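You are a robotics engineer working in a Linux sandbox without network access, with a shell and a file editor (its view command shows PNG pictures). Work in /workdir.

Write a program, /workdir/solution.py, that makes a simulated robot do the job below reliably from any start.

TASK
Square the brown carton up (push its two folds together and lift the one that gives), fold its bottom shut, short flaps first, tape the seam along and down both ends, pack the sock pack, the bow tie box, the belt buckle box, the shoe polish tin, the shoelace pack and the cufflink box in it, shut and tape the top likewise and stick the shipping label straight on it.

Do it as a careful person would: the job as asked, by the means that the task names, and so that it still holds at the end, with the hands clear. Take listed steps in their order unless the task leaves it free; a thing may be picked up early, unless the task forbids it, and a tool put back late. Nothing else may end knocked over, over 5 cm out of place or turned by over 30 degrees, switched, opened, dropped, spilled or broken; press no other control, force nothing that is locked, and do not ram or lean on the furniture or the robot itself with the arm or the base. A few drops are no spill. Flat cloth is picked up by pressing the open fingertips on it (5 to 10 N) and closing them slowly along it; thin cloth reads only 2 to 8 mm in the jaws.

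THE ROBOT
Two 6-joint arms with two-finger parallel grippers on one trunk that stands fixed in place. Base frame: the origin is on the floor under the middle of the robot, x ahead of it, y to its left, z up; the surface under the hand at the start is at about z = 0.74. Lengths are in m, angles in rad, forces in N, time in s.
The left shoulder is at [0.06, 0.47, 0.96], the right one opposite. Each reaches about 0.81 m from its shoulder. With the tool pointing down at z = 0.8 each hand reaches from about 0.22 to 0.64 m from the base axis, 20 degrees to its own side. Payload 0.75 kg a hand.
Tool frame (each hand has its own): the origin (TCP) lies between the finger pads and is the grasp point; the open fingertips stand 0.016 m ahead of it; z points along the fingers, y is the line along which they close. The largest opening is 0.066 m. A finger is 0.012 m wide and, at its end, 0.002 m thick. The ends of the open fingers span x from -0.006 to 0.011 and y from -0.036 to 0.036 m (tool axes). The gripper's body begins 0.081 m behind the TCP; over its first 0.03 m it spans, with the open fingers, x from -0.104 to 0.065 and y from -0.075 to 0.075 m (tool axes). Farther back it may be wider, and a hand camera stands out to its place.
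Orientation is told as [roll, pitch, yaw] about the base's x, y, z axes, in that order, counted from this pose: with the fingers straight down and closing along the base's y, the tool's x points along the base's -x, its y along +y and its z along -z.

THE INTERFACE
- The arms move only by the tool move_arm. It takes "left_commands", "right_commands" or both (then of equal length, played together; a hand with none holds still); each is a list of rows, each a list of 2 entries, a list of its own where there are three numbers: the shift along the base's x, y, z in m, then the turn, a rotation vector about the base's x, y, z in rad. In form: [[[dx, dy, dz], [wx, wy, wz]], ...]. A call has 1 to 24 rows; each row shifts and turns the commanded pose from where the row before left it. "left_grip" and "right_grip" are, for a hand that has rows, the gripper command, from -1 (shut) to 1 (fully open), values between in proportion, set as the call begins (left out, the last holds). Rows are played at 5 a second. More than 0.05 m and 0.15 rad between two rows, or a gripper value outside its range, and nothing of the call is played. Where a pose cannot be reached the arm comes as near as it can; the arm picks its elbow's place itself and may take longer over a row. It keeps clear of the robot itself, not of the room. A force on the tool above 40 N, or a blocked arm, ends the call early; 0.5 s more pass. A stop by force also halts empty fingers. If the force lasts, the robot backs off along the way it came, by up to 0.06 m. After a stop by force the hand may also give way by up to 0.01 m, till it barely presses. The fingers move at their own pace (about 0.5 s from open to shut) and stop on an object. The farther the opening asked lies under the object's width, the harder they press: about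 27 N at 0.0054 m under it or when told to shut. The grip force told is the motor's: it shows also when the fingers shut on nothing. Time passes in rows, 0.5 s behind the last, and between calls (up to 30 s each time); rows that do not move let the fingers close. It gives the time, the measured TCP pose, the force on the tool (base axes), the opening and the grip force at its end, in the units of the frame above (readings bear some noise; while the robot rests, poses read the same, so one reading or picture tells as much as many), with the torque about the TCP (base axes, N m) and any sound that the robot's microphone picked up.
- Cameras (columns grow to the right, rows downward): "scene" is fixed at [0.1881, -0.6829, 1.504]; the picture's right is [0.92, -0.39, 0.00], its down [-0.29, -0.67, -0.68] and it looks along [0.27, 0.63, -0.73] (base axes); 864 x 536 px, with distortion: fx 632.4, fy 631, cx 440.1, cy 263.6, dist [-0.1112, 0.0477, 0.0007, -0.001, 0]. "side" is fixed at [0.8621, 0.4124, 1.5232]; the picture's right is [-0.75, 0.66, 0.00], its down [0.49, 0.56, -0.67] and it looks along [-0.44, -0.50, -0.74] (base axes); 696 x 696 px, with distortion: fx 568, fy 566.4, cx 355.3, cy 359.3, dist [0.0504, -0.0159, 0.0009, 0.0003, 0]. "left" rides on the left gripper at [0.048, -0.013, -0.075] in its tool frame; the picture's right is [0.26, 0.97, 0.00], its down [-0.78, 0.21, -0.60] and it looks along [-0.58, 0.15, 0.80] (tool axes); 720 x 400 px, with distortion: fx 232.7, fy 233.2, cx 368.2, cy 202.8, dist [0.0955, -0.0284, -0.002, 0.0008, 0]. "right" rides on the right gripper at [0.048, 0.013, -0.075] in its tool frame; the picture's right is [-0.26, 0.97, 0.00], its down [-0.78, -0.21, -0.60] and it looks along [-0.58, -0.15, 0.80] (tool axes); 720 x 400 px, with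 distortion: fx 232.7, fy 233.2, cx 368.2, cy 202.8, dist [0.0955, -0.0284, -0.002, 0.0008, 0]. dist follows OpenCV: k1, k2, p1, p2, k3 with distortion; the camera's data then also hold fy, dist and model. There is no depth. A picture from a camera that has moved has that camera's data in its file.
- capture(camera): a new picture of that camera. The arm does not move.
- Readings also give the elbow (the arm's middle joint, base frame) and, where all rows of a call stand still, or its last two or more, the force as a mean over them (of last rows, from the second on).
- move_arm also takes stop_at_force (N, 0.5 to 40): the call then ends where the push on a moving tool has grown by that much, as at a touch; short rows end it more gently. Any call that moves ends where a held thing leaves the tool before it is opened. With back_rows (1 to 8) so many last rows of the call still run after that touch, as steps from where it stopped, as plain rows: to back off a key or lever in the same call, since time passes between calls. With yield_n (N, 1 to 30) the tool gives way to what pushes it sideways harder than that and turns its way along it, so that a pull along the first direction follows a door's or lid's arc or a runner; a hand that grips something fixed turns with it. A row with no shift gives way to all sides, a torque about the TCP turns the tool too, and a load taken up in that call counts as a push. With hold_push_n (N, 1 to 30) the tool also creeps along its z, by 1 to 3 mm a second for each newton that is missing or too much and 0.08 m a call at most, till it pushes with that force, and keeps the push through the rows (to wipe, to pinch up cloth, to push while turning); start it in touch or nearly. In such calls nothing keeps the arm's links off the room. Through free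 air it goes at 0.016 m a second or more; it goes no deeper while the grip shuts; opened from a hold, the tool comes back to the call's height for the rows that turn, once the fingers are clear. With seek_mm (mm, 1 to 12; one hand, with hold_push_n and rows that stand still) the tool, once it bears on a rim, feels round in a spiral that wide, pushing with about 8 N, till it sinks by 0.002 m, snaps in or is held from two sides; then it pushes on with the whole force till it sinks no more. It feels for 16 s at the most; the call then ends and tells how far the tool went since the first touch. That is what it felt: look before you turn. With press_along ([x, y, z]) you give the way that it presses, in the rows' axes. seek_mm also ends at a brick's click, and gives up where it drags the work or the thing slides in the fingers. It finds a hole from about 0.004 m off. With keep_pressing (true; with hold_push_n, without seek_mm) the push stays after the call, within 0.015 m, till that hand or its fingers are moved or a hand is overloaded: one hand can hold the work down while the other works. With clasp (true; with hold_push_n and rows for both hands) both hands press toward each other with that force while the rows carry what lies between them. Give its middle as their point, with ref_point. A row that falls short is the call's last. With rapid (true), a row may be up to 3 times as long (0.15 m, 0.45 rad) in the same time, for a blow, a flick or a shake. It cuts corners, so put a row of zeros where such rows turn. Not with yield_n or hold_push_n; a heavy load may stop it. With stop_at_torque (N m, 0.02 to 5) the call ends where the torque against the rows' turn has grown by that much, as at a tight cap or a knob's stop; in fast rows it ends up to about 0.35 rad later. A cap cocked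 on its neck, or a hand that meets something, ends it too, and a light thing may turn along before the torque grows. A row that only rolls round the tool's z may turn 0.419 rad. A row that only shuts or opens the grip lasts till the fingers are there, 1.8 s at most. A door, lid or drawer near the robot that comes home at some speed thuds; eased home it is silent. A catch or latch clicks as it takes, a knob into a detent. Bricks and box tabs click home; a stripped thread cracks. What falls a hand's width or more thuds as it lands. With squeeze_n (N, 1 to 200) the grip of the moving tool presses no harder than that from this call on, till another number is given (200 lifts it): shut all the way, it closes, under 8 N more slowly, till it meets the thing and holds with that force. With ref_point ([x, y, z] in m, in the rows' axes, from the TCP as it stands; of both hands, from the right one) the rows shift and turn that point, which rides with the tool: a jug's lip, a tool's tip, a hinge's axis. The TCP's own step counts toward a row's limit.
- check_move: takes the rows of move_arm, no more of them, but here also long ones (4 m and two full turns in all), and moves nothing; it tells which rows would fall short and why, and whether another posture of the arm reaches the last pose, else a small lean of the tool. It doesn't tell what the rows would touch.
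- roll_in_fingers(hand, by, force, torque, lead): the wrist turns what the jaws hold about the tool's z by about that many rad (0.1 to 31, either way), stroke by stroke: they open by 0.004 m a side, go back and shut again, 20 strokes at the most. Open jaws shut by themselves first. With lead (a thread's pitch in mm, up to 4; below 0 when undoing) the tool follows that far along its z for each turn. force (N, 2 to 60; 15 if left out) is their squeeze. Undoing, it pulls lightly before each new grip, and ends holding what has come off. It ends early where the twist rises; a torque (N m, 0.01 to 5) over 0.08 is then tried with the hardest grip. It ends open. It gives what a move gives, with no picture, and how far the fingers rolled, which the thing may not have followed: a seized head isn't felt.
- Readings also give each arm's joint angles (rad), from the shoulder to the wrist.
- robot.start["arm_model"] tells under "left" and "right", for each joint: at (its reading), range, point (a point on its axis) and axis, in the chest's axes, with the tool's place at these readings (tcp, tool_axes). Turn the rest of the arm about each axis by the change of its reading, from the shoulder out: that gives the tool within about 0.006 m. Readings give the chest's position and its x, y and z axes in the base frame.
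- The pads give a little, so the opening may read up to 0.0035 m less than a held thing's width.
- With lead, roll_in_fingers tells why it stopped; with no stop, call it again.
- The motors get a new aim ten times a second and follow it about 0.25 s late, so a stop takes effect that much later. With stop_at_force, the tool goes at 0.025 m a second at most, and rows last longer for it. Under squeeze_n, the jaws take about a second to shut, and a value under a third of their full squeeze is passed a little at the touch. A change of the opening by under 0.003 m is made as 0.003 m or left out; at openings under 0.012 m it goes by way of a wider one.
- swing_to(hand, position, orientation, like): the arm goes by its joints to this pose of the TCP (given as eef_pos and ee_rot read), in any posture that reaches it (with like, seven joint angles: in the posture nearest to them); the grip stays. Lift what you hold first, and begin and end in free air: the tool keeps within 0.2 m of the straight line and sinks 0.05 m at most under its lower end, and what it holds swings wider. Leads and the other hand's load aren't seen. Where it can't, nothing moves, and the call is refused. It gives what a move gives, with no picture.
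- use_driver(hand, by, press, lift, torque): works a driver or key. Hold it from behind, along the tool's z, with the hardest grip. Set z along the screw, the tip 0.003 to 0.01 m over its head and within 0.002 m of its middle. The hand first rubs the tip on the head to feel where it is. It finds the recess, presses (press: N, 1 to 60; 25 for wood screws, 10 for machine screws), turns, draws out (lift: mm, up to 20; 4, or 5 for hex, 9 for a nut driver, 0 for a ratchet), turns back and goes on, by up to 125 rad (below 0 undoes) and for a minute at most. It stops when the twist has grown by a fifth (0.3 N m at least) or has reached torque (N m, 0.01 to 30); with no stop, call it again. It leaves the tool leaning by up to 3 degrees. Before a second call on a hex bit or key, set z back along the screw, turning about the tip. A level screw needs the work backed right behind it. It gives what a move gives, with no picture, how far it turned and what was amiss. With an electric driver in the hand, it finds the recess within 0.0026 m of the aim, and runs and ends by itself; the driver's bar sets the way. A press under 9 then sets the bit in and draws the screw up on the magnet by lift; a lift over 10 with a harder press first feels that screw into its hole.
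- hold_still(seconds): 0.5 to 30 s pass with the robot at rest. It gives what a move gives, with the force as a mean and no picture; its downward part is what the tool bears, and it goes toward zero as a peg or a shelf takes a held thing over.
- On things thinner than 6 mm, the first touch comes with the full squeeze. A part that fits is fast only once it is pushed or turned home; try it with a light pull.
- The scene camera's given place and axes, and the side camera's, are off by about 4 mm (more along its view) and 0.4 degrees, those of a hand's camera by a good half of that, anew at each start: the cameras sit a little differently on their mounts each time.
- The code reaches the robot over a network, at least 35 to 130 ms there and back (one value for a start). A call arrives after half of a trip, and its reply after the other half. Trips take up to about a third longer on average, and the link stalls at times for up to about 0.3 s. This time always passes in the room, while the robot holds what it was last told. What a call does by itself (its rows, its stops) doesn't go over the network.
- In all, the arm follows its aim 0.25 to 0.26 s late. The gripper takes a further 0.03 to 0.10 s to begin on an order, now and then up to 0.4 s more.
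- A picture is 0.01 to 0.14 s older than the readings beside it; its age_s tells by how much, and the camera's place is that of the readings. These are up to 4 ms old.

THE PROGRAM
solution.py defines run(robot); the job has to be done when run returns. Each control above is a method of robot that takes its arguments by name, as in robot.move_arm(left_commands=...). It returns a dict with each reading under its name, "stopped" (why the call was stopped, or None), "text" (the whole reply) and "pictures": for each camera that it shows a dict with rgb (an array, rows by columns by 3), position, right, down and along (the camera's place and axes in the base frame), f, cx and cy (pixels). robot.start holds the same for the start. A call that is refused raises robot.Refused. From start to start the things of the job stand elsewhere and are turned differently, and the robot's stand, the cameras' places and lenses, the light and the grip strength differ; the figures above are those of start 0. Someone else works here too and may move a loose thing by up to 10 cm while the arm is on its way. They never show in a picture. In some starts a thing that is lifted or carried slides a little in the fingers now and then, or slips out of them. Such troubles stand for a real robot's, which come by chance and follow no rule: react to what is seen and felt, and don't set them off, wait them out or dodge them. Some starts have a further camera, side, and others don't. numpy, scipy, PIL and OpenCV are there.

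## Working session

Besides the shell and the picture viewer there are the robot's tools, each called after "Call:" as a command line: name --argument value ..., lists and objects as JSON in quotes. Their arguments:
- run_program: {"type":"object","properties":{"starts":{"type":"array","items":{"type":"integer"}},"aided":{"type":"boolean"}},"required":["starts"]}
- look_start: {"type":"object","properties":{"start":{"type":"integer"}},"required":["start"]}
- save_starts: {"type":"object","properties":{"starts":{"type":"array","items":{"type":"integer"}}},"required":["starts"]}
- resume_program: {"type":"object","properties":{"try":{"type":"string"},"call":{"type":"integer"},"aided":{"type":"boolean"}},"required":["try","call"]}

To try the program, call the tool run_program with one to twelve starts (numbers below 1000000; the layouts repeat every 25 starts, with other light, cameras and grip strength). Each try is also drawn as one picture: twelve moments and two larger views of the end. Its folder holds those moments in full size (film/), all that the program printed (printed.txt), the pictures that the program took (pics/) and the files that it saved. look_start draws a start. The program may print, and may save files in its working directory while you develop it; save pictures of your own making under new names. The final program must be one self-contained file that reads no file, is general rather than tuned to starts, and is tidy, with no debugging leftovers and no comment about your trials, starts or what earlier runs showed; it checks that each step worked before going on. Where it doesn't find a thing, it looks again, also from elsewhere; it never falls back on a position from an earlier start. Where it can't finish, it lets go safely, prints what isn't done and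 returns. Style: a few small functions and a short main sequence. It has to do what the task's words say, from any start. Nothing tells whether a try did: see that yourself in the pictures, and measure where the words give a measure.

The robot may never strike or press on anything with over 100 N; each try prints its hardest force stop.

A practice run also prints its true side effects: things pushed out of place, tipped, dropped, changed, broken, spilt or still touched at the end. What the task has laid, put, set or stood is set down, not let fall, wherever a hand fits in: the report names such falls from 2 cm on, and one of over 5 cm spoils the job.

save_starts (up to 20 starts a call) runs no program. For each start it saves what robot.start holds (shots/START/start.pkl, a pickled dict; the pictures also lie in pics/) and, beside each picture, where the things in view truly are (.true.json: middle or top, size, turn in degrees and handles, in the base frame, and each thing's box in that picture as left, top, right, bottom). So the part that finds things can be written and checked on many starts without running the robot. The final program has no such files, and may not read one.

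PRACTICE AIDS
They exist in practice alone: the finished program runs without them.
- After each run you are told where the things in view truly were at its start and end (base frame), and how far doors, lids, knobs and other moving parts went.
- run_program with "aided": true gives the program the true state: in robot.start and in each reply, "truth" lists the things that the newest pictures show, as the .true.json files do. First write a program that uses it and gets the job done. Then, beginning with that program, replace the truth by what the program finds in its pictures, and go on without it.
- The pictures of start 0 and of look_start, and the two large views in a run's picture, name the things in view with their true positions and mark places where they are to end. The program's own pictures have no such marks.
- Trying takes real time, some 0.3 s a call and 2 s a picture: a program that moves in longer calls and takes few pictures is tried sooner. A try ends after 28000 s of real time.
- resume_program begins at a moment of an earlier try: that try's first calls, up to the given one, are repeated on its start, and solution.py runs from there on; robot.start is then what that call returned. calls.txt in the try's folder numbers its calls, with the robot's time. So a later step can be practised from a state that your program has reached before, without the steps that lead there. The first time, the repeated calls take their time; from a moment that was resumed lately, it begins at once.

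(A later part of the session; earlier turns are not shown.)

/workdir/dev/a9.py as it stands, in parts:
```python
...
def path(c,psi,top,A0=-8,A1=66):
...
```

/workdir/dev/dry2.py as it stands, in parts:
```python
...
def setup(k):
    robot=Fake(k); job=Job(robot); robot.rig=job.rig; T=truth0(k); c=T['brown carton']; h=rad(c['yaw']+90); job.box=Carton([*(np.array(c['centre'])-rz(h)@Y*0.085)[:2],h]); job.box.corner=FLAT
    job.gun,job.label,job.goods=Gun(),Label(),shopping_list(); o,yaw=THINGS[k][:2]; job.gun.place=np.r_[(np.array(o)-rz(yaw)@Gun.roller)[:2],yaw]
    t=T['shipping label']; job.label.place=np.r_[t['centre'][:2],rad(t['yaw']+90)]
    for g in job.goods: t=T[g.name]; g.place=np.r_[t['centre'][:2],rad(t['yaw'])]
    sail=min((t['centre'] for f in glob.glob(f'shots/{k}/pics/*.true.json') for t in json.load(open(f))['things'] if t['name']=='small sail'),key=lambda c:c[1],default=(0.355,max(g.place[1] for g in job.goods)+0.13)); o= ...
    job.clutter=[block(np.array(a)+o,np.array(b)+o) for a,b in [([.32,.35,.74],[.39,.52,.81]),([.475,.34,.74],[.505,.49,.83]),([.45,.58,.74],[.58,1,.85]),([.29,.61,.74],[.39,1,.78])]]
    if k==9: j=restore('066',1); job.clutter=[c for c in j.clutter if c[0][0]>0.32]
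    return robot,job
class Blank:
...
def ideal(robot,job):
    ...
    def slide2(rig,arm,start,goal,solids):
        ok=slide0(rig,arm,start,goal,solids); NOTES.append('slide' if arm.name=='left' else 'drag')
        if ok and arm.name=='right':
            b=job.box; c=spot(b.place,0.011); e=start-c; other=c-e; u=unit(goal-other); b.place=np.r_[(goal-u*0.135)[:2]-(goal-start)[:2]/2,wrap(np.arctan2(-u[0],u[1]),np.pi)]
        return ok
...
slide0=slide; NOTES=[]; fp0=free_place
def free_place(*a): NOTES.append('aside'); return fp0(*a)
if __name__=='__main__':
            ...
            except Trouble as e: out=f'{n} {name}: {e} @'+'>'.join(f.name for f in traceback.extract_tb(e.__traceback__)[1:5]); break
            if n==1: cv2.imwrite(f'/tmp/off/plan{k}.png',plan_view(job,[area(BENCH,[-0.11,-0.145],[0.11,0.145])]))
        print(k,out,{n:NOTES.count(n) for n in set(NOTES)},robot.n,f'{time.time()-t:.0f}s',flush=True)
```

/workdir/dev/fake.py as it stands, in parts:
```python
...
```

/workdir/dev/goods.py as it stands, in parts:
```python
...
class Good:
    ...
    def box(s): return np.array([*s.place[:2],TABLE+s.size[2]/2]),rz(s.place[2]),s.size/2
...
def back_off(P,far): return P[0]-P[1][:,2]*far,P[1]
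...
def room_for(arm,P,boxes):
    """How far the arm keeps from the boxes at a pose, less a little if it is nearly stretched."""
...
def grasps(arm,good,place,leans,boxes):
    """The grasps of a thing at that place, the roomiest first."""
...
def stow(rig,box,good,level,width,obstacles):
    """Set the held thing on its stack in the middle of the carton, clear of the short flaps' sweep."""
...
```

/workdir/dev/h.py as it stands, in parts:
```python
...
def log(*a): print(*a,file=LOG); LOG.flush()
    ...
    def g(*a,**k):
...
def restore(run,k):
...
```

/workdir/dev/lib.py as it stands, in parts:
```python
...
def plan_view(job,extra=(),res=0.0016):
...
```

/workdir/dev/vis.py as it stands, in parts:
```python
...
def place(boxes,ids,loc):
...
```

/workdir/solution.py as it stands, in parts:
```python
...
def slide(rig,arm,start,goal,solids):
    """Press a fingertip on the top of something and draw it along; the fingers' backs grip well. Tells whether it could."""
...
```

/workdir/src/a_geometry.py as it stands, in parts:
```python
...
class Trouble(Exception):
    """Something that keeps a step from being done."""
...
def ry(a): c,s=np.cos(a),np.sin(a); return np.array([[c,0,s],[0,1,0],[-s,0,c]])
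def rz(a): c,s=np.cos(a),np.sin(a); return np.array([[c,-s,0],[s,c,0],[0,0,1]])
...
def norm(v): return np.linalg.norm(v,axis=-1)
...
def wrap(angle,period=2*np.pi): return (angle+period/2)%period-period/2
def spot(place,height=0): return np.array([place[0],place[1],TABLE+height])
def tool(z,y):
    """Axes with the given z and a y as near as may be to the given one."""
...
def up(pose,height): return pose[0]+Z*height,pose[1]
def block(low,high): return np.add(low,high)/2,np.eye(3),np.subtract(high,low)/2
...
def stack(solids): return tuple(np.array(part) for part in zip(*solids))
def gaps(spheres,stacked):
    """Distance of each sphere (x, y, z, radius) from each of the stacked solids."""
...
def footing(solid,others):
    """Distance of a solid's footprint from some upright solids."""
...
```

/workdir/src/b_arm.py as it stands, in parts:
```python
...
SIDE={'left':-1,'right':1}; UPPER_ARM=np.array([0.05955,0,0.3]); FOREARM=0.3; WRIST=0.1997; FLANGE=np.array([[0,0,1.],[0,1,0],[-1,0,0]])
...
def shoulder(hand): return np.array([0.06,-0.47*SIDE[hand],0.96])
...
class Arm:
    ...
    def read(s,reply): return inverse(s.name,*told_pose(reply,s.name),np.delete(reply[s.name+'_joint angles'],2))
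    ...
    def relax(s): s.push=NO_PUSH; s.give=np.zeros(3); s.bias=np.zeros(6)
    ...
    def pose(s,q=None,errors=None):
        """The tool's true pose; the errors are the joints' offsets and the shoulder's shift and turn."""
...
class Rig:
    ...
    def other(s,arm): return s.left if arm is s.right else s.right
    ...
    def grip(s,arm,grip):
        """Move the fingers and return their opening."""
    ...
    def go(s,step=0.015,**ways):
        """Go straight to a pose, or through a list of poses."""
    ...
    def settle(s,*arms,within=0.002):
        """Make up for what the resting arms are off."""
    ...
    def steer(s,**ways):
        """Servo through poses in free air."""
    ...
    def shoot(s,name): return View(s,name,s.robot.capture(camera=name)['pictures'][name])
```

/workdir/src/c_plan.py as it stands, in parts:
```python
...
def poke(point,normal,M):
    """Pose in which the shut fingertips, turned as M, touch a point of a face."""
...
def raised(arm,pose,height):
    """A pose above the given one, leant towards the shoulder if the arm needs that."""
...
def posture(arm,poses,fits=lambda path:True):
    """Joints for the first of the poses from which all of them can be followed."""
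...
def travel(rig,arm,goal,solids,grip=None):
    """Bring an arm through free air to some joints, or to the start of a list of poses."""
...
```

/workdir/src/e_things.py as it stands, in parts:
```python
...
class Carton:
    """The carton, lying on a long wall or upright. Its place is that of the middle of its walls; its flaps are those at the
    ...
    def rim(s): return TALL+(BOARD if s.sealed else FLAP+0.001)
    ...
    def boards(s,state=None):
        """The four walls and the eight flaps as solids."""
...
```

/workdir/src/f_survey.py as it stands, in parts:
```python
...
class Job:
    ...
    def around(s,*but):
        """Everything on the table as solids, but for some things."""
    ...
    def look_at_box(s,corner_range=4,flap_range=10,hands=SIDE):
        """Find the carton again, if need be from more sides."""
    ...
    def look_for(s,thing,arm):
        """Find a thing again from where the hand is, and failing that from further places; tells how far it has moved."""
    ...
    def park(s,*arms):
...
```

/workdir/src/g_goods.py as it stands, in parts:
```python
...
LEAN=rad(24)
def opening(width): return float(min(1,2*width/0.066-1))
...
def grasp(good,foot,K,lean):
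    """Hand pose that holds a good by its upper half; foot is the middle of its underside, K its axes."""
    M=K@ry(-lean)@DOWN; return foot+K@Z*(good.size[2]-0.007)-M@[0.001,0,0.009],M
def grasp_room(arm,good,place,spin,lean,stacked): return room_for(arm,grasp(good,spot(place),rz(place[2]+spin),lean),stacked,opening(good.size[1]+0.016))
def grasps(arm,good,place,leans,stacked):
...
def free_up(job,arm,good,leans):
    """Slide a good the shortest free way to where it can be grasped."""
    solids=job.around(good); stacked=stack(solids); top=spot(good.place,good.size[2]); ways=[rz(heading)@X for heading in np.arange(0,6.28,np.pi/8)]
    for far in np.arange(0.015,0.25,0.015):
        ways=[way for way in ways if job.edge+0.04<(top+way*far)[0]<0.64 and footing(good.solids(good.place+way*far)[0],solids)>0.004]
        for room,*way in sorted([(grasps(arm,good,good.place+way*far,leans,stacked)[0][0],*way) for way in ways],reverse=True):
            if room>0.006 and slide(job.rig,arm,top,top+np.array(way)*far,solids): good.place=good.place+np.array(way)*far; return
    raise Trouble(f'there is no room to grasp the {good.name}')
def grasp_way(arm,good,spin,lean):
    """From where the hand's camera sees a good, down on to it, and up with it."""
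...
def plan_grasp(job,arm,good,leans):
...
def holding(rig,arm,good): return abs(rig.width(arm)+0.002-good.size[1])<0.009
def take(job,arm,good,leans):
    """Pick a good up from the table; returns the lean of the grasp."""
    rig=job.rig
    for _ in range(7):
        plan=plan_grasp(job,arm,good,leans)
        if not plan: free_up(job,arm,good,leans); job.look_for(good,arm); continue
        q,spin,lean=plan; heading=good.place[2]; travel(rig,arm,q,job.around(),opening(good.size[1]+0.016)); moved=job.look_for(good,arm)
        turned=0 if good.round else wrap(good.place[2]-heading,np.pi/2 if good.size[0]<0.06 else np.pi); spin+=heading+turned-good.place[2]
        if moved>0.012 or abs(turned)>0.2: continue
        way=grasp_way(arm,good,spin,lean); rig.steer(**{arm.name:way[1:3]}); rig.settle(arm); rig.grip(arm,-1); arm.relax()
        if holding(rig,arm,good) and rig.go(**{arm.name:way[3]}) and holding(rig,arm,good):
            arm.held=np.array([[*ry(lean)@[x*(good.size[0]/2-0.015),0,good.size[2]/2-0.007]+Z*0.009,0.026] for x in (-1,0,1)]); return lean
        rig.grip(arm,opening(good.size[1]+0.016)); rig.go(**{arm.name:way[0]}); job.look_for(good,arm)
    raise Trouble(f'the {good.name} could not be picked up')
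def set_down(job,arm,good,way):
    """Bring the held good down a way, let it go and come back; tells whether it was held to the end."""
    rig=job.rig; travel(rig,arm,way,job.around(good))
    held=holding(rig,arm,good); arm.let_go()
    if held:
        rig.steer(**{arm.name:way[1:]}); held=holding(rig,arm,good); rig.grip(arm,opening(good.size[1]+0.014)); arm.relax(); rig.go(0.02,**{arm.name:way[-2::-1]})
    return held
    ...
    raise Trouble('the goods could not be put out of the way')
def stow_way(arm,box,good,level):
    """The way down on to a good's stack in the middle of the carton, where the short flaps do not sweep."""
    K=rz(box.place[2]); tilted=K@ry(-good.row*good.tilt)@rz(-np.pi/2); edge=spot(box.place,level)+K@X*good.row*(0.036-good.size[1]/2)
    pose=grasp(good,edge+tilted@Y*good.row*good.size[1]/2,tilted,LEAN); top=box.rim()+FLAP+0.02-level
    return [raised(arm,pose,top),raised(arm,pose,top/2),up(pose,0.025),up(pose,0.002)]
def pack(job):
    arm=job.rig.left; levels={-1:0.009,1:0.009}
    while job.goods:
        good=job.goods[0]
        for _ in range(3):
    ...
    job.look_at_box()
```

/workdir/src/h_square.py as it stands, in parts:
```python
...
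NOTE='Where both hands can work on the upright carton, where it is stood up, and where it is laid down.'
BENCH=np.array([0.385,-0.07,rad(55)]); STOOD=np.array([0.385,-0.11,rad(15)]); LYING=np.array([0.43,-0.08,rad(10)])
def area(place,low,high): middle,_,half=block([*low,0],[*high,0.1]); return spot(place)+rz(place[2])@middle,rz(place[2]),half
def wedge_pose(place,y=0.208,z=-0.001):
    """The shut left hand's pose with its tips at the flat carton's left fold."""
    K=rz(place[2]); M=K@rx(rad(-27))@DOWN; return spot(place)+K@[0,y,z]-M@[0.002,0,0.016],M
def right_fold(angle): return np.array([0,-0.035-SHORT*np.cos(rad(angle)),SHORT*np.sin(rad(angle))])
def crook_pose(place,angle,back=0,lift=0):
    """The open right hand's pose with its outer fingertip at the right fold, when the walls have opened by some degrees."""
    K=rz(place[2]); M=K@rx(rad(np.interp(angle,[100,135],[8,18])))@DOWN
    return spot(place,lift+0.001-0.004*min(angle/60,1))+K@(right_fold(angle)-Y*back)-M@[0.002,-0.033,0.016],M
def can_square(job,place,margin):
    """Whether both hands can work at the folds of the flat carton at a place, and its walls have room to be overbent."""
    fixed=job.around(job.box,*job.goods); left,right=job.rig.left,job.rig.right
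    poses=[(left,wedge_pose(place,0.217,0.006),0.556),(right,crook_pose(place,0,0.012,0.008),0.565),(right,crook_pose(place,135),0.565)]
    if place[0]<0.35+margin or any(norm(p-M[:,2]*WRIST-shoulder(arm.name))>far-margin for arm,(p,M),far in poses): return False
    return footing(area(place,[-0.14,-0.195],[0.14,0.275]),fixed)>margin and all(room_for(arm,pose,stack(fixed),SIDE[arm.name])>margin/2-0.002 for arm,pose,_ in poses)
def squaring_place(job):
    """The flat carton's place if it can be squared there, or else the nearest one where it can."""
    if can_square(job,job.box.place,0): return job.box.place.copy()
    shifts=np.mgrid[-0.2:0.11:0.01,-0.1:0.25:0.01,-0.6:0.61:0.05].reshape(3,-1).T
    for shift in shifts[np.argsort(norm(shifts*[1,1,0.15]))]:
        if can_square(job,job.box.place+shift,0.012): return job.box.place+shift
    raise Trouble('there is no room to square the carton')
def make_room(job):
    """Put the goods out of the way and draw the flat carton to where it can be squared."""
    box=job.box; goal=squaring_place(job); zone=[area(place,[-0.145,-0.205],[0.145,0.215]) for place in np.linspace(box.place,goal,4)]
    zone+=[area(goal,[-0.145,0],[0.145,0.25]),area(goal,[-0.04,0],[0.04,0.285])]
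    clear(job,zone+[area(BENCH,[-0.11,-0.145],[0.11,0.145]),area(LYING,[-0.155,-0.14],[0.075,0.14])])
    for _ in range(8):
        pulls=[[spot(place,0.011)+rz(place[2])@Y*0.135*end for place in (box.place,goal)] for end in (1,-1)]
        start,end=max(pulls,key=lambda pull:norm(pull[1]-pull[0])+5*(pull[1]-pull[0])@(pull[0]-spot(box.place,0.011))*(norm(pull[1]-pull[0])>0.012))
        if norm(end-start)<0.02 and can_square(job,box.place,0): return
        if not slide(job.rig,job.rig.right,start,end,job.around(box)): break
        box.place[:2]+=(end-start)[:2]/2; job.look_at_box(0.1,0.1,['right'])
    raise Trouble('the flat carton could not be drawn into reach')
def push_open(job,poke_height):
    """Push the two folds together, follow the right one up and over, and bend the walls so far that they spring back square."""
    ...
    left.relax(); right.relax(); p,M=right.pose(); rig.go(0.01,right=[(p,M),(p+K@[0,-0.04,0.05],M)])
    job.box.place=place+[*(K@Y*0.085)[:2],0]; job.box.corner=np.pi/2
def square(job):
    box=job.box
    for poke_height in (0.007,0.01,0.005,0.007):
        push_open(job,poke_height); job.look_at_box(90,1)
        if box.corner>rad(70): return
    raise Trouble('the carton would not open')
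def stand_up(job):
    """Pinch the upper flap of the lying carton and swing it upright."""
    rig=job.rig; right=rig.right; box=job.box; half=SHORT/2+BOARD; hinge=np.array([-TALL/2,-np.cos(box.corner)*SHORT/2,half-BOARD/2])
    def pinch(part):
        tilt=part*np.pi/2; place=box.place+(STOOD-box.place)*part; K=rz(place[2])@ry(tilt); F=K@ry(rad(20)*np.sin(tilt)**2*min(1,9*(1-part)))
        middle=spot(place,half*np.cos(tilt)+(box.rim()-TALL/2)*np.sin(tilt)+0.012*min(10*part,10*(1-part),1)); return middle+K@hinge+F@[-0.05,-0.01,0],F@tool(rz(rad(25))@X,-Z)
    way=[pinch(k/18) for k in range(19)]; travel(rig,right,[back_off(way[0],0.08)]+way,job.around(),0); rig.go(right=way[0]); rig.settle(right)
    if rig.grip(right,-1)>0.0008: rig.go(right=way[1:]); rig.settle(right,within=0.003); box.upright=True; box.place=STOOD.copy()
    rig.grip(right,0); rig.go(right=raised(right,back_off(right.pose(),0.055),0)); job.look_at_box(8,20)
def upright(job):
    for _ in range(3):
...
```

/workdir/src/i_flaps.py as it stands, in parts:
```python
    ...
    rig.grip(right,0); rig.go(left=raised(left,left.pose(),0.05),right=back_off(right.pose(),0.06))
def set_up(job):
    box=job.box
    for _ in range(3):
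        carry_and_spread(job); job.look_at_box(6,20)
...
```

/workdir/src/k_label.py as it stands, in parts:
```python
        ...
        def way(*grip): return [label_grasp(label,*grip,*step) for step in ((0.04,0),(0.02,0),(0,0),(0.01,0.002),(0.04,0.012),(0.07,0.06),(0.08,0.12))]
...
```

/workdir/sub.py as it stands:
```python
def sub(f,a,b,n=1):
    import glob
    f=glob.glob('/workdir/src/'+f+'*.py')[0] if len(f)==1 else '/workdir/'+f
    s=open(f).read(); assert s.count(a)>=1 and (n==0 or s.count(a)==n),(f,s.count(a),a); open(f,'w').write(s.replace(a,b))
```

```bash
cd /workdir; python3 - <<'E'
exec(open('/workdir/sub.py').read())
s=open('src/h_square.py').read()
s=s.replace("STOOD=np.array([0.385,-0.11,rad(15)])","STOOD=np.array([0.385,-0.15,rad(5)])")
a=s.index('def stand_up'); b=s.index('def upright')
new='''def stand_up(job):
    """Pinch the upper flap of the lying carton and swing it upright."""
    rig=job.rig; right=rig.right; box=job.box; way=stand_way(box)
    travel(rig,right,way,job.around(),0); rig.go(right=way[1]); rig.settle(right)
    if rig.grip(right,-1)>0.0008: rig.go(right=way[2:]); rig.settle(right,within=0.003); box.upright=True; box.place=STOOD.copy()
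    rig.grip(right,0); rig.go(right=raised(right,back_off(right.pose(),0.055),0)); job.look_at_box(8,20)
'''
s=s[:a]+new+s[b:]
a=s.index('def can_square')
new='''def squared(place):
    """The lying carton that a flat one at this place opens into."""
    return Carton(place+[*(rz(place[2])@Y*SHORT/2)[:2],0])
def stand_way(box):
    """The right hand's way on to the upper flap of the lying carton, and round with it till the carton stands."""
    half=SHORT/2+BOARD; hinge=np.array([-TALL/2,-np.cos(box.corner)*SHORT/2,half-BOARD/2]); way=[]
    for part in np.linspace(0,1,19):
        tilt=part*np.pi/2; place=box.place+(STOOD-box.place)*min(1,2*part); K=rz(place[2])@ry(tilt); F=K@ry(rad(20)*np.sin(tilt)**2*min(1,9*(1-part)))
        middle=spot(place,half*np.cos(tilt)+(box.rim()-TALL/2)*np.sin(tilt)+0.012*min(10*part,10*(1-part),1)); way.append((middle+K@hinge+F@[-0.05,-0.01,0],F@tool(rz(rad(20))@X,-Z)))
    return [back_off(way[0],0.065)]+way
def can_stand(arm,box,bend):
    try: posture(arm,stand_way(box),lambda path:np.abs(path[:,4]).min()>bend and np.abs(path[:,[3,5]]).max()<3.1-bend)
    except Unreachable: return False
    return True
'''
s=s[:a]+new+s[a:]
s=s.replace("    return footing(area(place,[-0.14,-0.195],[0.14,0.275]),fixed)>margin and all(room_for(arm,pose,stack(fixed),SIDE[arm.name])>margin/2-0.002 for arm,pose,_ in poses)",
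"    if footing(area(place,[-0.14,-0.195],[0.14,0.275]),fixed)<margin or any(room_for(arm,pose,stack(fixed),SIDE[arm.name])<margin/2-0.002 for arm,pose,_ in poses): return False\n    return can_stand(right,squared(place),0.22+5*margin)")
s=s.replace("job.box.place=place+[*(K@Y*0.085)[:2],0]; job.box.corner=np.pi/2","job.box=squared(place)")
s=s.replace('''    box=job.box
    for poke_height in (0.007,0.01,0.005,0.007):
        push_open(job,poke_height); job.look_at_box(90,1)
        if box.corner>rad(70): return''','''    for poke_height in (0.007,0.01,0.005,0.007):
        push_open(job,poke_height); job.look_at_box(90,1)
        if job.box.corner>rad(70): return''')
open('src/h_square.py','w').write(s)
E
cat > /tmp/x.py <<'E'
exec(open('/workdir/dev/dry2.py').read().split("if __name__")[0])
for k in (24,10):
  robot,job=setup(k); arm=job.rig.left; g=[g for g in job.goods if 'lace' in g.name][0]; job.goods=[g]; solids=job.around(g); st=stack(solids); top=spot(g.place,g.size[2])
  print(k,g.place,job.label.place,[(round(r*1000,1),round(deg(s)),round(deg(l))) for r,s,l in grasps(arm,g,g.place,rad([24,12,36,48]),st)])
  for lean in (20,30,40,50,60):
    print(lean,[round(max(room_for(arm,poke(top,Z,rz(h)@ry(-rad(lean))@DOWN@rz(roll)),st,-1) for roll in rad([80,-80]))*1000) for h in np.arange(-1.6,1.6,np.pi/12)])
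E
python3 /tmp/x.py; grep -n "def slide" -A22 dev/goods.py | cut -c1-260; grep -h "slide" runs/061*/log.txt | head
```

```text
24 [ 0.601  0.116 -0.017] [0.59  0.225 0.   ] [(np.float64(-7.5), 0, 24), (np.float64(-7.8), 0, 36), (np.float64(-13.2), 0, 48), (np.float64(-1000.0), 180, 24), (np.float64(-1001.0), 180, 36), (np.float64(-1001.0), 180, 12), (np.float64(-1001.0), 0, 12), (np.float64(-1002.1), 180, 48)]
20 [-1000, -9, -5, 1, 9, 10, 8, -1000, -1000, -1000, -1000, -1000, -1000]
30 [-1000, -18, -18, -11, 6, 9, 12, 10, -1000, -1000, -1000, -1000, -1000]
40 [-39, -32, -18, -16, -9, 3, 12, 12, -1000, -1000, -1000, -1000, -1000]
50 [-56, -33, -29, -23, -16, 0, 11, 12, -1000, -1000, -1000, -1000, -1000]
60 [-1000, -41, -29, -27, -12, -6, 7, 1, -1000, -1000, -1000, -1000, -1000]
10 [ 0.575  0.038 -1.937] [0.673 0.154 0.087] [(np.float64(-1000.0), 180, 24), (np.float64(-1000.0), 0, 24), (np.float64(-1001.0), 180, 36), (np.float64(-1001.0), 180, 12), (np.float64(-1001.0), 0, 36), (np.float64(-1001.0), 0, 12), (np.float64(-1002.1), 180, 48), (np.float64(-1002.1), 0, 48)]
20 [-1000, -1000, -1000, -1000, -1000, -1000, -1000, -1000, -1000, -1000, -1000, -1000, -1000]
30 [-1000, 6, 11, 12, 12, 11, 6, -1000, -1000, -1000, -1000, -1000, -1000]
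40 [-1000, 12, 12, 8, 8, 12, 12, -1000, -1000, -1000, -1000, -1000, -1000]
50 [-1000, 8, 9, 3, 3, 10, 12, -1000, -1000, -1000, -1000, -1000, -1000]
60 [-1000, 0, 11, 7, 7, 12, 12, -1000, -1000, -1000, -1000, -1000, -1000]
40:def slide(rig,arm,spots,obstacles,force=5):
41-    """Press a fingertip on something at the first of the spots and draw it along through the others."""
42-    arm.grip=-1; boxes=stack(obstacles); found=[]
43-    for lean in rad([20,30,40,50]):
44-        for heading in np.arange(0,6.28,np.pi/8):
45-            for roll in (1,-1):
46-                M=rz(heading)@ry(-lean)@DOWN@rz(roll*rad(80)); way=[poke(p,Z,M) for p in spots]
47-                found.append((min(room_for(arm,P,boxes) for P in way)-0.01*abs(lean-0.6),way))
48-    for room,way in sorted(found,key=lambda f:-f[0]):
49-        if room<-0.004: break
50-        try: q=posture(arm,[raised(arm,way[0],0.05)]+way+[raised(arm,way[-1],0.05)])
51-        except Unreachable: continue
52-        log('## slide',round(room,3),np.round(way[0][1][:,2],2),spots); h=arm.name; travel(rig,arm,q[0],obstacles,**{h+'_grip':-1}); rig.servo(**{h:[(up(way[0],0.02),0*Z),(up(way[0],0.006),0*Z)]})
53-        steps=[(p,a[1]) for a,b in zip(way,way[1:]) for p in np.linspace(a[0],b[0],2+int(np.linalg.norm(a[0]-b[0])/0.025))]
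54-        rig.servo(**{h:[(P,-force*Z,Z) for P in steps[:1]+steps]}); arm.relax(); rig.go(**{h:[up(way[-1],0.01),raised(arm,way[-1],0.05)]},step=0.015)
55-        return True
56-    return False
57-def free_up(rig,arm,good,obstacles,leans=(LEAN,)):
58-    """Slide a thing the shortest free way to where it can be grasped."""
59-    boxes=stack(obstacles); middle,K,half=good.box(); rim=np.array([[x,y,0] for x in (-1,0,1) for y in (-1,0,1)])*half@K.T; ways=[rz(a)@X for a in np.arange(0,6.28,np.pi/8)]
60-    for far in np.arange(0.015,0.2,0.015):
61-        ways=[w for w in ways if (middle+w*far)[0]>0.3 and gaps(np.column_stack([middle+w*far+rim,np.zeros(9)]),boxes).min()>0.004]; arm.grip=opening(good.size[1]+0.016)
62-        for room,w in sorted([(grasps(arm,good,good.place+w*far,leans,boxes)[0][0],w) for w in ways],key=lambda f:-f[0]):
## slide 0.011 [ 0.5   0.   -0.87] [array([0.507, 0.163, 0.766]), array([0.477, 0.163, 0.766])]
## slide 0.011 [ 0.5   0.   -0.87] [array([0.603, 0.117, 0.76 ]), array([0.5818, 0.0958, 0.76  ])]
```

```bash
cd /workdir; python3 - <<'E'
s=open('src/g_goods.py').read()
a=s.index('def grasp_room'); b=s.index('def slide')
s=s[:a]+'''def gape(good,spin):
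    """The gripper command that clears a good; one that is grasped askew turns as the fingers close."""
    skew=0 if good.round else abs(wrap(spin,np.pi/2)); return opening(good.size[1]/np.cos(skew)+0.022*np.tan(skew)+0.016)
def grasp_room(arm,good,place,spin,lean,stacked): return room_for(arm,grasp(good,spot(place),rz(place[2]+spin),lean),stacked,gape(good,spin))
def grasps(arm,good,place,leans,stacked):
    """Room, spin and lean of the grasps of a good at that place, the roomiest first."""
    spins=np.arange(0,6.28,np.pi/6 if good.round else np.pi/2 if good.size[0]<0.055 else np.pi); most=(0.06-good.size[1])*20
    return sorted([(grasp_room(arm,good,place,spin+skew,lean,stacked)-0.005*abs(lean-LEAN)-0.006*abs(skew),spin+skew,lean)
                   for lean in leans for spin in spins for skew in np.array([0,-0.5,0.5,-1,1])*most],reverse=True)
'''+s[b:]
s=s.replace('''    """Slide a good the shortest free way to where it can be grasped."""''','''    """Slide a good the shortest free way to where it can be grasped; tells whether there is one."""''')
s=s.replace("good.place=good.place+np.array(way)*far; return\n    raise Trouble(f'there is no room to grasp the {good.name}')","good.place=good.place+np.array(way)*far; return True\n    return False")
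a=s.index('def take(job'); b=s.index('def set_down')
s=s[:a]+'''def take(job,arm,good,leans):
    """Pick a good up from the table; returns the lean of the grasp, or None if other things leave no room for it."""
    rig=job.rig
    for _ in range(8):
        plan=plan_grasp(job,arm,good,leans)
        if not plan:
            if not free_up(job,arm,good,leans): return None
            job.look_for(good,arm); continue
        q,spin,lean=plan; heading=good.place[2]; wide=gape(good,spin); travel(rig,arm,q,job.around(),wide); moved=job.look_for(good,arm)
        turned=0 if good.round else wrap(good.place[2]-heading,np.pi/2 if good.size[0]<0.055 else np.pi); spin+=heading+turned-good.place[2]
        if moved>0.012 or abs(turned)>0.2: continue
        way=grasp_way(arm,good,spin,lean); rig.steer(**{arm.name:way[1:3]}); rig.settle(arm); rig.grip(arm,-1); arm.relax()
        if holding(rig,arm,good) and rig.go(**{arm.name:way[3]}) and holding(rig,arm,good):
            arm.held=np.array([[*ry(lean)@[x*(good.size[0]/2-0.015),0,good.size[2]/2-0.007]+Z*0.009,0.026] for x in (-1,0,1)]); return lean
        rig.grip(arm,wide); rig.go(**{arm.name:way[0]}); job.look_for(good,arm)
    raise Trouble(f'the {good.name} could not be picked up')
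'''+s[b:]
a=s.index('def free_place'); b=s.index('def stow_way')
s=s[:a]+'''def area(place,low,high): middle,_,half=block([*low,0],[*high,0.1]); return spot(place)+rz(place[2])@middle,rz(place[2]),half
def free_place(job,arm,good,zone):
    """A place outside the zone at which a good has room, can be grasped again, and leaves room for the fingers at the others."""
    fingers=[area(other.place,[-0.015,-other.size[1]/2-0.012],[0.015,other.size[1]/2+0.012]) for other in job.goods if other is not good and not other.round]
    solids=job.around(good,job.box)+zone+fingers; stacked=stack(job.around(good,job.box)+Carton(BENCH,True,True).boards()); places=[]
    grid=np.mgrid[job.edge+0.035:0.63:0.012,-0.1:0.65:0.012].reshape(2,-1).T
    for xy in grid[gaps(np.array([[*spot(xy,0.003),good.size[1]/2+0.006] for xy in grid]),stack(solids)).min(1)>0]:
        away=np.arctan2(*(xy-shoulder(arm.name)[:2])[::-1])
        for place in [np.r_[xy,away+turn] for turn in rad([0,-25,25,-50,50,-80,80])]:
            room=min(footing(good.solids(place)[0],solids),0.012)
            if room>0.004: places.append((min(room,grasp_room(arm,good,place,0,LEAN,stacked))-0.02*norm(xy-good.place[:2])-0.002*abs(place[2]-away),place))
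    if not places or max(room for room,_ in places)<-0.01: raise Trouble(f'there is no room to put the {good.name} aside')
    return max(places,key=lambda entry:entry[0])[1]
def put_aside(job,good,zone):
    """Move a good out of a zone; tells whether there was room to pick it up."""
    arm=job.rig.left; lean=take(job,arm,good,rad([24,12,36,48]))
    if lean is None: return False
    place=free_place(job,arm,good,zone); pose=grasp(good,spot(place),rz(place[2]),lean)
    if set_down(job,arm,good,[back_off(pose,0.09),raised(arm,pose,0.03),up(pose,0.001)]): good.place=place
    job.look_for(good,arm); return True
def make_way(job,good,zone):
    """Put a neighbour of a hemmed-in good further off."""
    away=np.arctan2(*(good.place[:2]-shoulder('left')[:2])[::-1]); zone=zone+[area([*good.place[:2],away],[-0.16,-0.08],[0.07,0.08])]
    near=sorted([other for other in job.goods if other is not good and footing(other.solids()[0],zone[-1:])<0],key=lambda other:norm(other.place[:2]-good.place[:2]))
    if not any(put_aside(job,other,zone) for other in near): raise Trouble(f'there is no room to grasp the {good.name}')
def clear(job,zone):
    """Put aside the goods that lie in a zone, those with the most room first."""
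    for _ in range(16):
        inside=[good for good in job.goods if footing(good.solids()[0],zone)<0]
        if not inside: return job.park()
        inside.sort(key=lambda good:-min(grasps(job.rig.left,good,good.place,[LEAN],stack(job.around(good)))[0][0],0.003)-0.001*good.size[0])
        if not any(put_aside(job,good,zone) for good in inside): make_way(job,inside[0],zone)
    raise Trouble('the goods could not be put out of the way')
'''+s[b:]
a=s.index('def pack(job)')
s=s[:a]+'''def stow(job,good,level):
    arm=job.rig.left
    for _ in range(7):
        if take(job,arm,good,[LEAN]) is None: make_way(job,good,[area(job.box.place,[-0.11,-0.145],[0.11,0.145])])
        elif set_down(job,arm,good,stow_way(arm,job.box,good,level)): return
        else: job.look_for(good,arm)
    raise Trouble(f'the {good.name} could not be packed')
def pack(job):
    levels={-1:0.009,1:0.009}
    while job.goods:
        good=job.goods[0]; stow(job,good,levels[good.row]); levels[good.row]+=good.size[2]; job.goods.remove(good); job.rig.shoot('left')
    job.look_at_box()
'''
open('src/g_goods.py','w').write(s)
s=open('src/h_square.py').read()
s=s.replace("def area(place,low,high): middle,_,half=block([*low,0],[*high,0.1]); return spot(place)+rz(place[2])@middle,rz(place[2]),half\n","")
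open('src/h_square.py','w').write(s)
s=open('dev/dry2.py').read()
s=s.replace("    if k==9: j=restore('066',1); job.clutter=[c for c in j.clutter if c[0][0]>0.32]\n","")
open('dev/dry2.py','w').write(s)
E
time ./dry
```

```text
0 ok {'slide': 1, 'aside': 4} 706 10s
1 ok {'drag': 2, 'slide': 1, 'aside': 2} 702 8s
2 10 pack the goods: there is no room to grasp the belt buckle box @pack>stow>make_way {'aside': 5} 416 8s
3 ok {'drag': 1, 'aside': 3} 688 10s
4 ok {'drag': 2, 'aside': 3} 711 10s
5 ok {'slide': 1, 'aside': 4} 707 12s
6 ok {'drag': 2, 'aside': 2} 693 9s
7 10 pack the goods: there is no room to grasp the shoelace pack @pack>stow>make_way {'aside': 3} 373 8s
8 ok {'aside': 3} 685 9s
9 1 make room: the left hand cannot reach [0.62 0.28 0.76] @make_room>clear><genexpr>>put_aside {'aside': 4} 48 4s
10 ok {'slide': 2, 'aside': 3} 691 12s
11 10 pack the goods: there is no room to grasp the shoelace pack @pack>stow>make_way {'aside': 3} 371 6s
12 ok {'aside': 3} 680 12s
13 ok {'aside': 3, 'drag': 1} 702 10s
14 ok {'slide': 1, 'aside': 2, 'drag': 2} 702 8s
15 ok {'aside': 2} 660 7s
16 ok {'aside': 3, 'drag': 1} 692 8s
17 ok {'aside': 3} 678 9s
18 ok {'aside': 2, 'drag': 1} 677 7s
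19 ok {'slide': 1, 'aside': 4, 'drag': 1} 716 9s
20 ok {'slide': 1, 'aside': 2} 674 8s
21 ok {'slide': 1, 'aside': 2} 673 8s
22 ok {'slide': 1, 'aside': 3} 693 8s
23 ok {'aside': 3} 682 8s
24 ok {'slide': 1, 'aside': 2} 676 9s
real	1m59.492s
user	3m35.841s
sys	0m0.724s
```

```bash
cd /workdir; python3 - <<'E'
exec(open('/workdir/sub.py').read())
sub('g',"def free_place(job,arm,good,zone):","def free_place(job,arm,good,zone,lean):")
sub('g',"min(room,grasp_room(arm,good,place,0,LEAN,stacked))","min(room,*[grasp_room(arm,good,place,0,each,stacked) for each in {lean,LEAN}])")
sub('g',"place=free_place(job,arm,good,zone)","place=free_place(job,arm,good,zone,lean)")
sub('g',"if room>0.006 and slide(job.rig,arm,top,top+np.array(way)*far,solids): good.place=good.place+np.array(way)*far; return True",
"""if room<0.004: break
            for hand in job.rig.arms.values():
                if slide(job.rig,hand,top,top+np.array(way)*far,solids): good.place=good.place+np.array(way)*far; job.park(job.rig.right); return True""")
sub('g','''    """Put aside the goods that lie in a zone, those with the most room first."""
    for _ in range(16):
        inside=[good for good in job.goods if footing(good.solids()[0],zone)<0]''','''    """Put aside the goods that lie in a zone or could not be reached past the upright carton, those with the most room first."""
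    stacked=stack(job.around(job.box,*job.goods)+Carton(BENCH,True,True).boards())
    for _ in range(16):
        inside=[good for good in job.goods if footing(good.solids()[0],zone)<0 or good.place[1]<0.12 and grasps(job.rig.left,good,good.place,[LEAN],stacked)[0][0]<-0.002]''')
E
python3 dev/dry2.py 2 7 & python3 dev/dry2.py 9 11; wait
```

```text
9 1 make room: there is no room to put the shoe polish tin aside @make_room>clear><genexpr>>put_aside {'aside': 4} 48 5s
2 1 make room: there is no room to grasp the belt buckle box @make_room>clear>make_way {'slide': 1, 'drag': 1, 'aside': 5} 91 6s
11 10 pack the goods: there is no room to grasp the shoelace pack @pack>stow>make_way {'aside': 3} 371 7s
7 1 make room: there is no room to grasp the shoelace pack @make_room>clear>make_way {'aside': 4} 55 7s
```

```bash
cd /workdir; python3 - <<'E'
s=open('dev/dry2.py').read()
s=s.replace("            if n==1: cv2.imwrite(f'/tmp/off/plan{k}.png',plan_view(job,[area(BENCH,[-0.11,-0.145],[0.11,0.145])]))\n","        if out!='ok': cv2.imwrite(f'/tmp/off/plan{k}.png',plan_view(job,[area(BENCH,[-0.11,-0.145],[0.11,0.145])]))\n")
open('dev/dry2.py','w').write(s)
E
python3 dev/dry2.py 2 7 >/dev/null & python3 dev/dry2.py 9 11 >/dev/null; wait; python3 - <<'E'
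import cv2,numpy as np
I=[cv2.imread(f'/tmp/off/plan{k}.png')[:,20:-100] for k in (2,7,9,11)]
cv2.imwrite('/workdir/v/m.png',np.vstack([np.hstack(I[:2]),np.hstack(I[2:])]))
E
```

```text
(no output)
```

View /workdir/v/m.png

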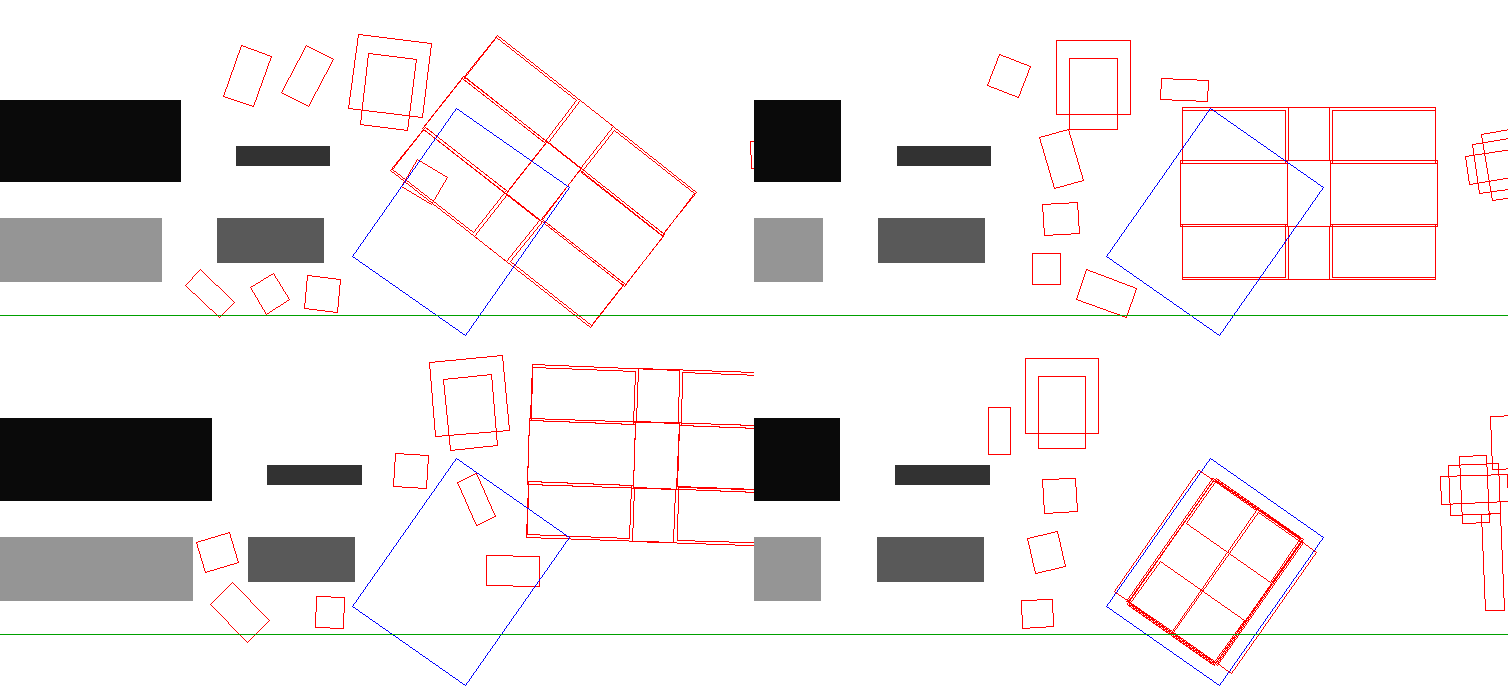

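```bash
cd /workdir; python3 - <<'E'
exec(open('/workdir/sub.py').read())
sub('g','''    """Put aside the goods that lie in a zone or could not be reached past the upright carton, those with the most room first."""
    stacked=stack(job.around(job.box,*job.goods)+Carton(BENCH,True,True).boards())
    for _ in range(16):
        inside=[good for good in job.goods if footing(good.solids()[0],zone)<0 or good.place[1]<0.12 and grasps(job.rig.left,good,good.place,[LEAN],stacked)[0][0]<-0.002]''',
'''    """Put aside the goods that lie in a zone or where the carton is worked on, those with the most room first.
    Once it stands, those that could not be reached past it are moved too."""
    zone=zone+[area(BENCH,[-0.11,-0.145],[0.11,0.145]),area(LYING,[-0.155,-0.14],[0.075,0.14])]; stacked=stack(job.around(job.box,*job.goods)+Carton(BENCH,True,True).boards())
    def hidden(good): return job.box.upright and good.place[1]<0.12 and grasps(job.rig.left,good,good.place,[LEAN],stacked)[0][0]<-0.002
    for _ in range(16):
        inside=[good for good in job.goods if footing(good.solids()[0],zone)<0 or hidden(good)]''')
sub('h',"    clear(job,zone+[area(BENCH,[-0.11,-0.145],[0.11,0.145]),area(LYING,[-0.155,-0.14],[0.075,0.14])])","    clear(job,zone+[area(STOOD,[-0.11,-0.14],[0.11,0.14])])")
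sub('i',"def set_up(job):\n    box=job.box\n","def set_up(job):\n    box=job.box; clear(job,[])\n")
sub('g',"if not inside: return job.park()","if not inside: return")
sub('g',"    job.look_for(good,arm); return True\ndef make_way","    job.look_for(good,arm); job.park(arm); return True\ndef make_way")
s=open('dev/dry2.py').read()
s=s.replace("NOTES.append('slide' if arm.name=='left' else 'drag')\n        if ok and arm.name=='right':","drag=sys._getframe(1).f_code.co_name=='make_room'; ok and NOTES.append('drag' if drag else 'slide'+arm.name[0])\n        if ok and drag:")
open('dev/dry2.py','w').write(s)
E
python3 dev/dry2.py 2 7 & python3 dev/dry2.py 24 11; wait
```

```text
2 4 set it up: there is no room to grasp the belt buckle box @set_up>clear>make_way {'aside': 5} 117 6s
24 ok {'aside': 2, 'slidel': 1} 679 8s
11 10 pack the goods: there is no room to grasp the shoelace pack @pack>stow>make_way {'aside': 3} 373 6s
7 ok {'slidel': 1, 'aside': 4} 716 13s
```

```bash
cd /workdir; python3 - <<'E'
s=open('src/g_goods.py').read()
a=s.index('def clear(job'); b=s.index('def stow_way')
s=s[:a]+'''def clear(job,zone):
    """Put aside the goods that lie in a zone or where the carton is worked on, and if possible those that it would hide."""
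    left=job.rig.left; zone=zone+[area(BENCH,[-0.11,-0.145],[0.11,0.145]),area(LYING,[-0.155,-0.14],[0.075,0.14])]
    later=stack(job.around(job.box,*job.goods)+Carton(BENCH,True,True).boards())
    for _ in range(16):
        inside=[good for good in job.goods if footing(good.solids()[0],zone)<0]
        hidden=[good for good in job.goods if good not in inside and good.place[1]<0.12 and grasps(left,good,good.place,[LEAN],later)[0][0]<-0.002]
        inside.sort(key=lambda good:-min(grasps(left,good,good.place,[LEAN],stack(job.around(good)))[0][0],0.003)-0.001*good.size[0])
        if any(put_aside(job,good,zone) for good in inside+hidden): continue
        if not inside: return
        make_way(job,inside[0],zone)
    raise Trouble('the goods could not be put out of the way')
'''+s[b:]
open('src/g_goods.py','w').write(s)
E
python3 dev/dry2.py 2 7 & python3 dev/dry2.py 24 0; wait
```

```text
24 ok {'aside': 2, 'slidel': 1} 679 9s
2 10 pack the goods: there is no room to grasp the belt buckle box @pack>stow>make_way {'slider': 1, 'aside': 7} 462 12s
0 ok {'aside': 4, 'slidel': 1} 707 10s
7 ok {'aside': 4, 'slidel': 1} 716 15s
```

```bash
cd /workdir; cat > /tmp/x.py <<'E'
exec(open('/workdir/dev/dry2.py').read().split("if __name__")[0])
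pa=put_aside
def put_aside(job,good,zone):
    a=good.place.copy(); r=pa(job,good,zone); print(good.name,a,r,good.place, grasps(job.rig.left,good,good.place,[LEAN],stack(job.around(good,job.box)+Carton(BENCH,True,True).boards()))[0][0]); return r
robot,job=setup(2); ideal(robot,job); job.park(); make_room(job)
E
python3 /tmp/x.py
```

```text
bow tie box [ 0.393 -0.05   2.827] True [ 0.618  0.176 -0.485] 0.012
sock pack [ 0.302 -0.048 -1.623] True [ 0.618  0.272 -0.341] 0.012
shoelace pack [0.497 0.006 2.548] True [0.27  0.332 0.815] 0.012
shoe polish tin [ 0.403  0.05  -1.92 ] True [ 0.27   0.152 -0.114] 0.012
cufflink box [ 0.287  0.057 -1.693] True [0.27  0.236 0.557] 0.012
belt buckle box [ 0.618 -0.181 -2.112] True [0.462 0.104 0.134] 0.00556885038332414
```

```bash
cd /workdir; ./mk; cat > lg <<'E'
#!/bin/bash
# lg [RUN] : summary lines of a run's log
cd /workdir; d=$(ls -d runs/${1}* | tail -1); echo $d; grep -A${2:-0} -E '##|!!' $d/log.txt | grep -v '^--' | cut -c1-${W:-230}; grep -A14 '## FAILED' $d/log.txt | grep -E 'File|Error' | tail -5 | cut -c1-150
E
chmod +x lg; echo ok
```

```text
ok
```

Call:
run_program --starts '[24]' --aided true

```text
start 24: the program ran to its end; ended at 1071 s after 612 calls; force stops 0; side effects: none; picture: runs/067_start24/film.png
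truly, at the start (base frame, m): brown carton middle [0.43, -0.035, 0.742], turned -90.0 degrees; sock pack middle [0.289, 0.184, 0.759], turned 62.0 degrees; brown carton inside top [0.383, -0.035, 0.828], turned -90.0 degrees; bow tie box middle [0.507, 0.162, 0.753], turned 92.0 degrees; belt buckle box middle [0.39, 0.277, 0.752], turned -87.0 degrees; shoe polish tin middle [0.467, 0.264, 0.751], turned 97.0 degrees; shoelace pack middle [0.601, 0.116, 0.75], turned -1.0 degrees; cufflink box middle [0.305, 0.275, 0.755], turned -95.0 degrees; shipping label middle [0.59, 0.225, 0.815], turned -90.0 degrees; small sail middle [0.355, 0.381, 0.779], turned -90.0 degrees; small sail middle [0.355, 0.436, 0.779], turned -90.0 degrees; topmast middle [0.49, 0.355, 0.783], turned -70.0 degrees; brown carton front bottom flap middle [0.334, -0.035, 0.742], turned to 0.0 degrees (shut 90.0, open 0.0); brown carton back bottom flap middle [0.334, -0.205, 0.752], turned to 0.0 degrees (shut 90.0, open 0.0); brown carton left bottom flap middle [0.338, 0.0, 0.749], turned to 0.0 degrees (shut 90.0, open 0.0); brown carton back wall middle [0.43, -0.205, 0.752], turned to 178.0 degrees (shut 90.0, open 0.0)
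truly, at the end (base frame, m): brown carton middle [0.441, -0.006, 0.795], turned -36.0 degrees; sock pack middle [0.412, -0.047, 0.766], turned 144.0 degrees; brown carton inside top [0.39, -0.076, 0.748], turned -36.0 degrees; bow tie box middle [0.364, -0.098, 0.76], turned -27.0 degrees; belt buckle box middle [0.39, 0.277, 0.752], turned -87.0 degrees; shoe polish tin middle [0.467, 0.264, 0.751], turned 97.0 degrees; shoelace pack middle [0.367, -0.104, 0.783], turned -36.0 degrees; cufflink box middle [0.305, 0.275, 0.755], turned -95.0 degrees; shipping label middle [0.59, 0.225, 0.815], turned -90.0 degrees; brown carton left top flap middle [0.293, -0.004, 0.887], turned to 1.4 degrees (shut 90.0, open 0.0); brown carton left wall middle [0.292, -0.004, 0.795], turned to 89.8 degrees (shut 90.0, open 0.0); small sail middle [0.355, 0.381, 0.779], turned -90.0 degrees; brown carton left bottom flap middle [0.327, -0.029, 0.746], turned to 90.0 degrees (shut 90.0, open 0.0); brown carton front top flap middle [0.449, 0.006, 0.889], turned to -18.8 degrees (shut 90.0, open 0.0); small sail middle [0.355, 0.436, 0.779], turned -90.0 degrees; sail stand middle [0.355, 0.435, 0.77], turned -90.0 degrees
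truly, parts that move: brown carton front bottom flap turns from 90 (shut) to 0 (open) degrees: 0 at the start, -37.6 to 90.6 on the way, 90.3 at the end; brown carton back bottom flap turns from 90 (shut) to 0 (open) degrees: 0 at the start, -43 to 90.6 on the way, 90.2 at the end; brown carton left bottom flap turns from 90 (shut) to 0 (open) degrees: 0 at the start, 0 to 162.3 on the way, 90 at the end; brown carton back wall turns from 90 (shut) to 0 (open) degrees: 178 at the start, 45 to 178 on the way, 90.2 at the end; brown carton right wall turns from 90 (shut) to 0 (open) degrees: 2 at the start, 2 to 135 on the way, 89.8 at the end; brown carton back top flap turns from 90 (shut) to 0 (open) degrees: 0 at the start, -37.8 to 1.9 on the way, -15.9 at the end; brown carton right top flap turns from 90 (shut) to 0 (open) degrees: -0 at the start, -0 to -0 on the way, -0 at the end; brown carton left wall turns from 90 (shut) to 0 (open) degrees: 2 at the start, 2 to 135 on the way, 89.8 at the end
FAILED 10 pack the goods Trouble('the belt buckle box could not be picked up')
```

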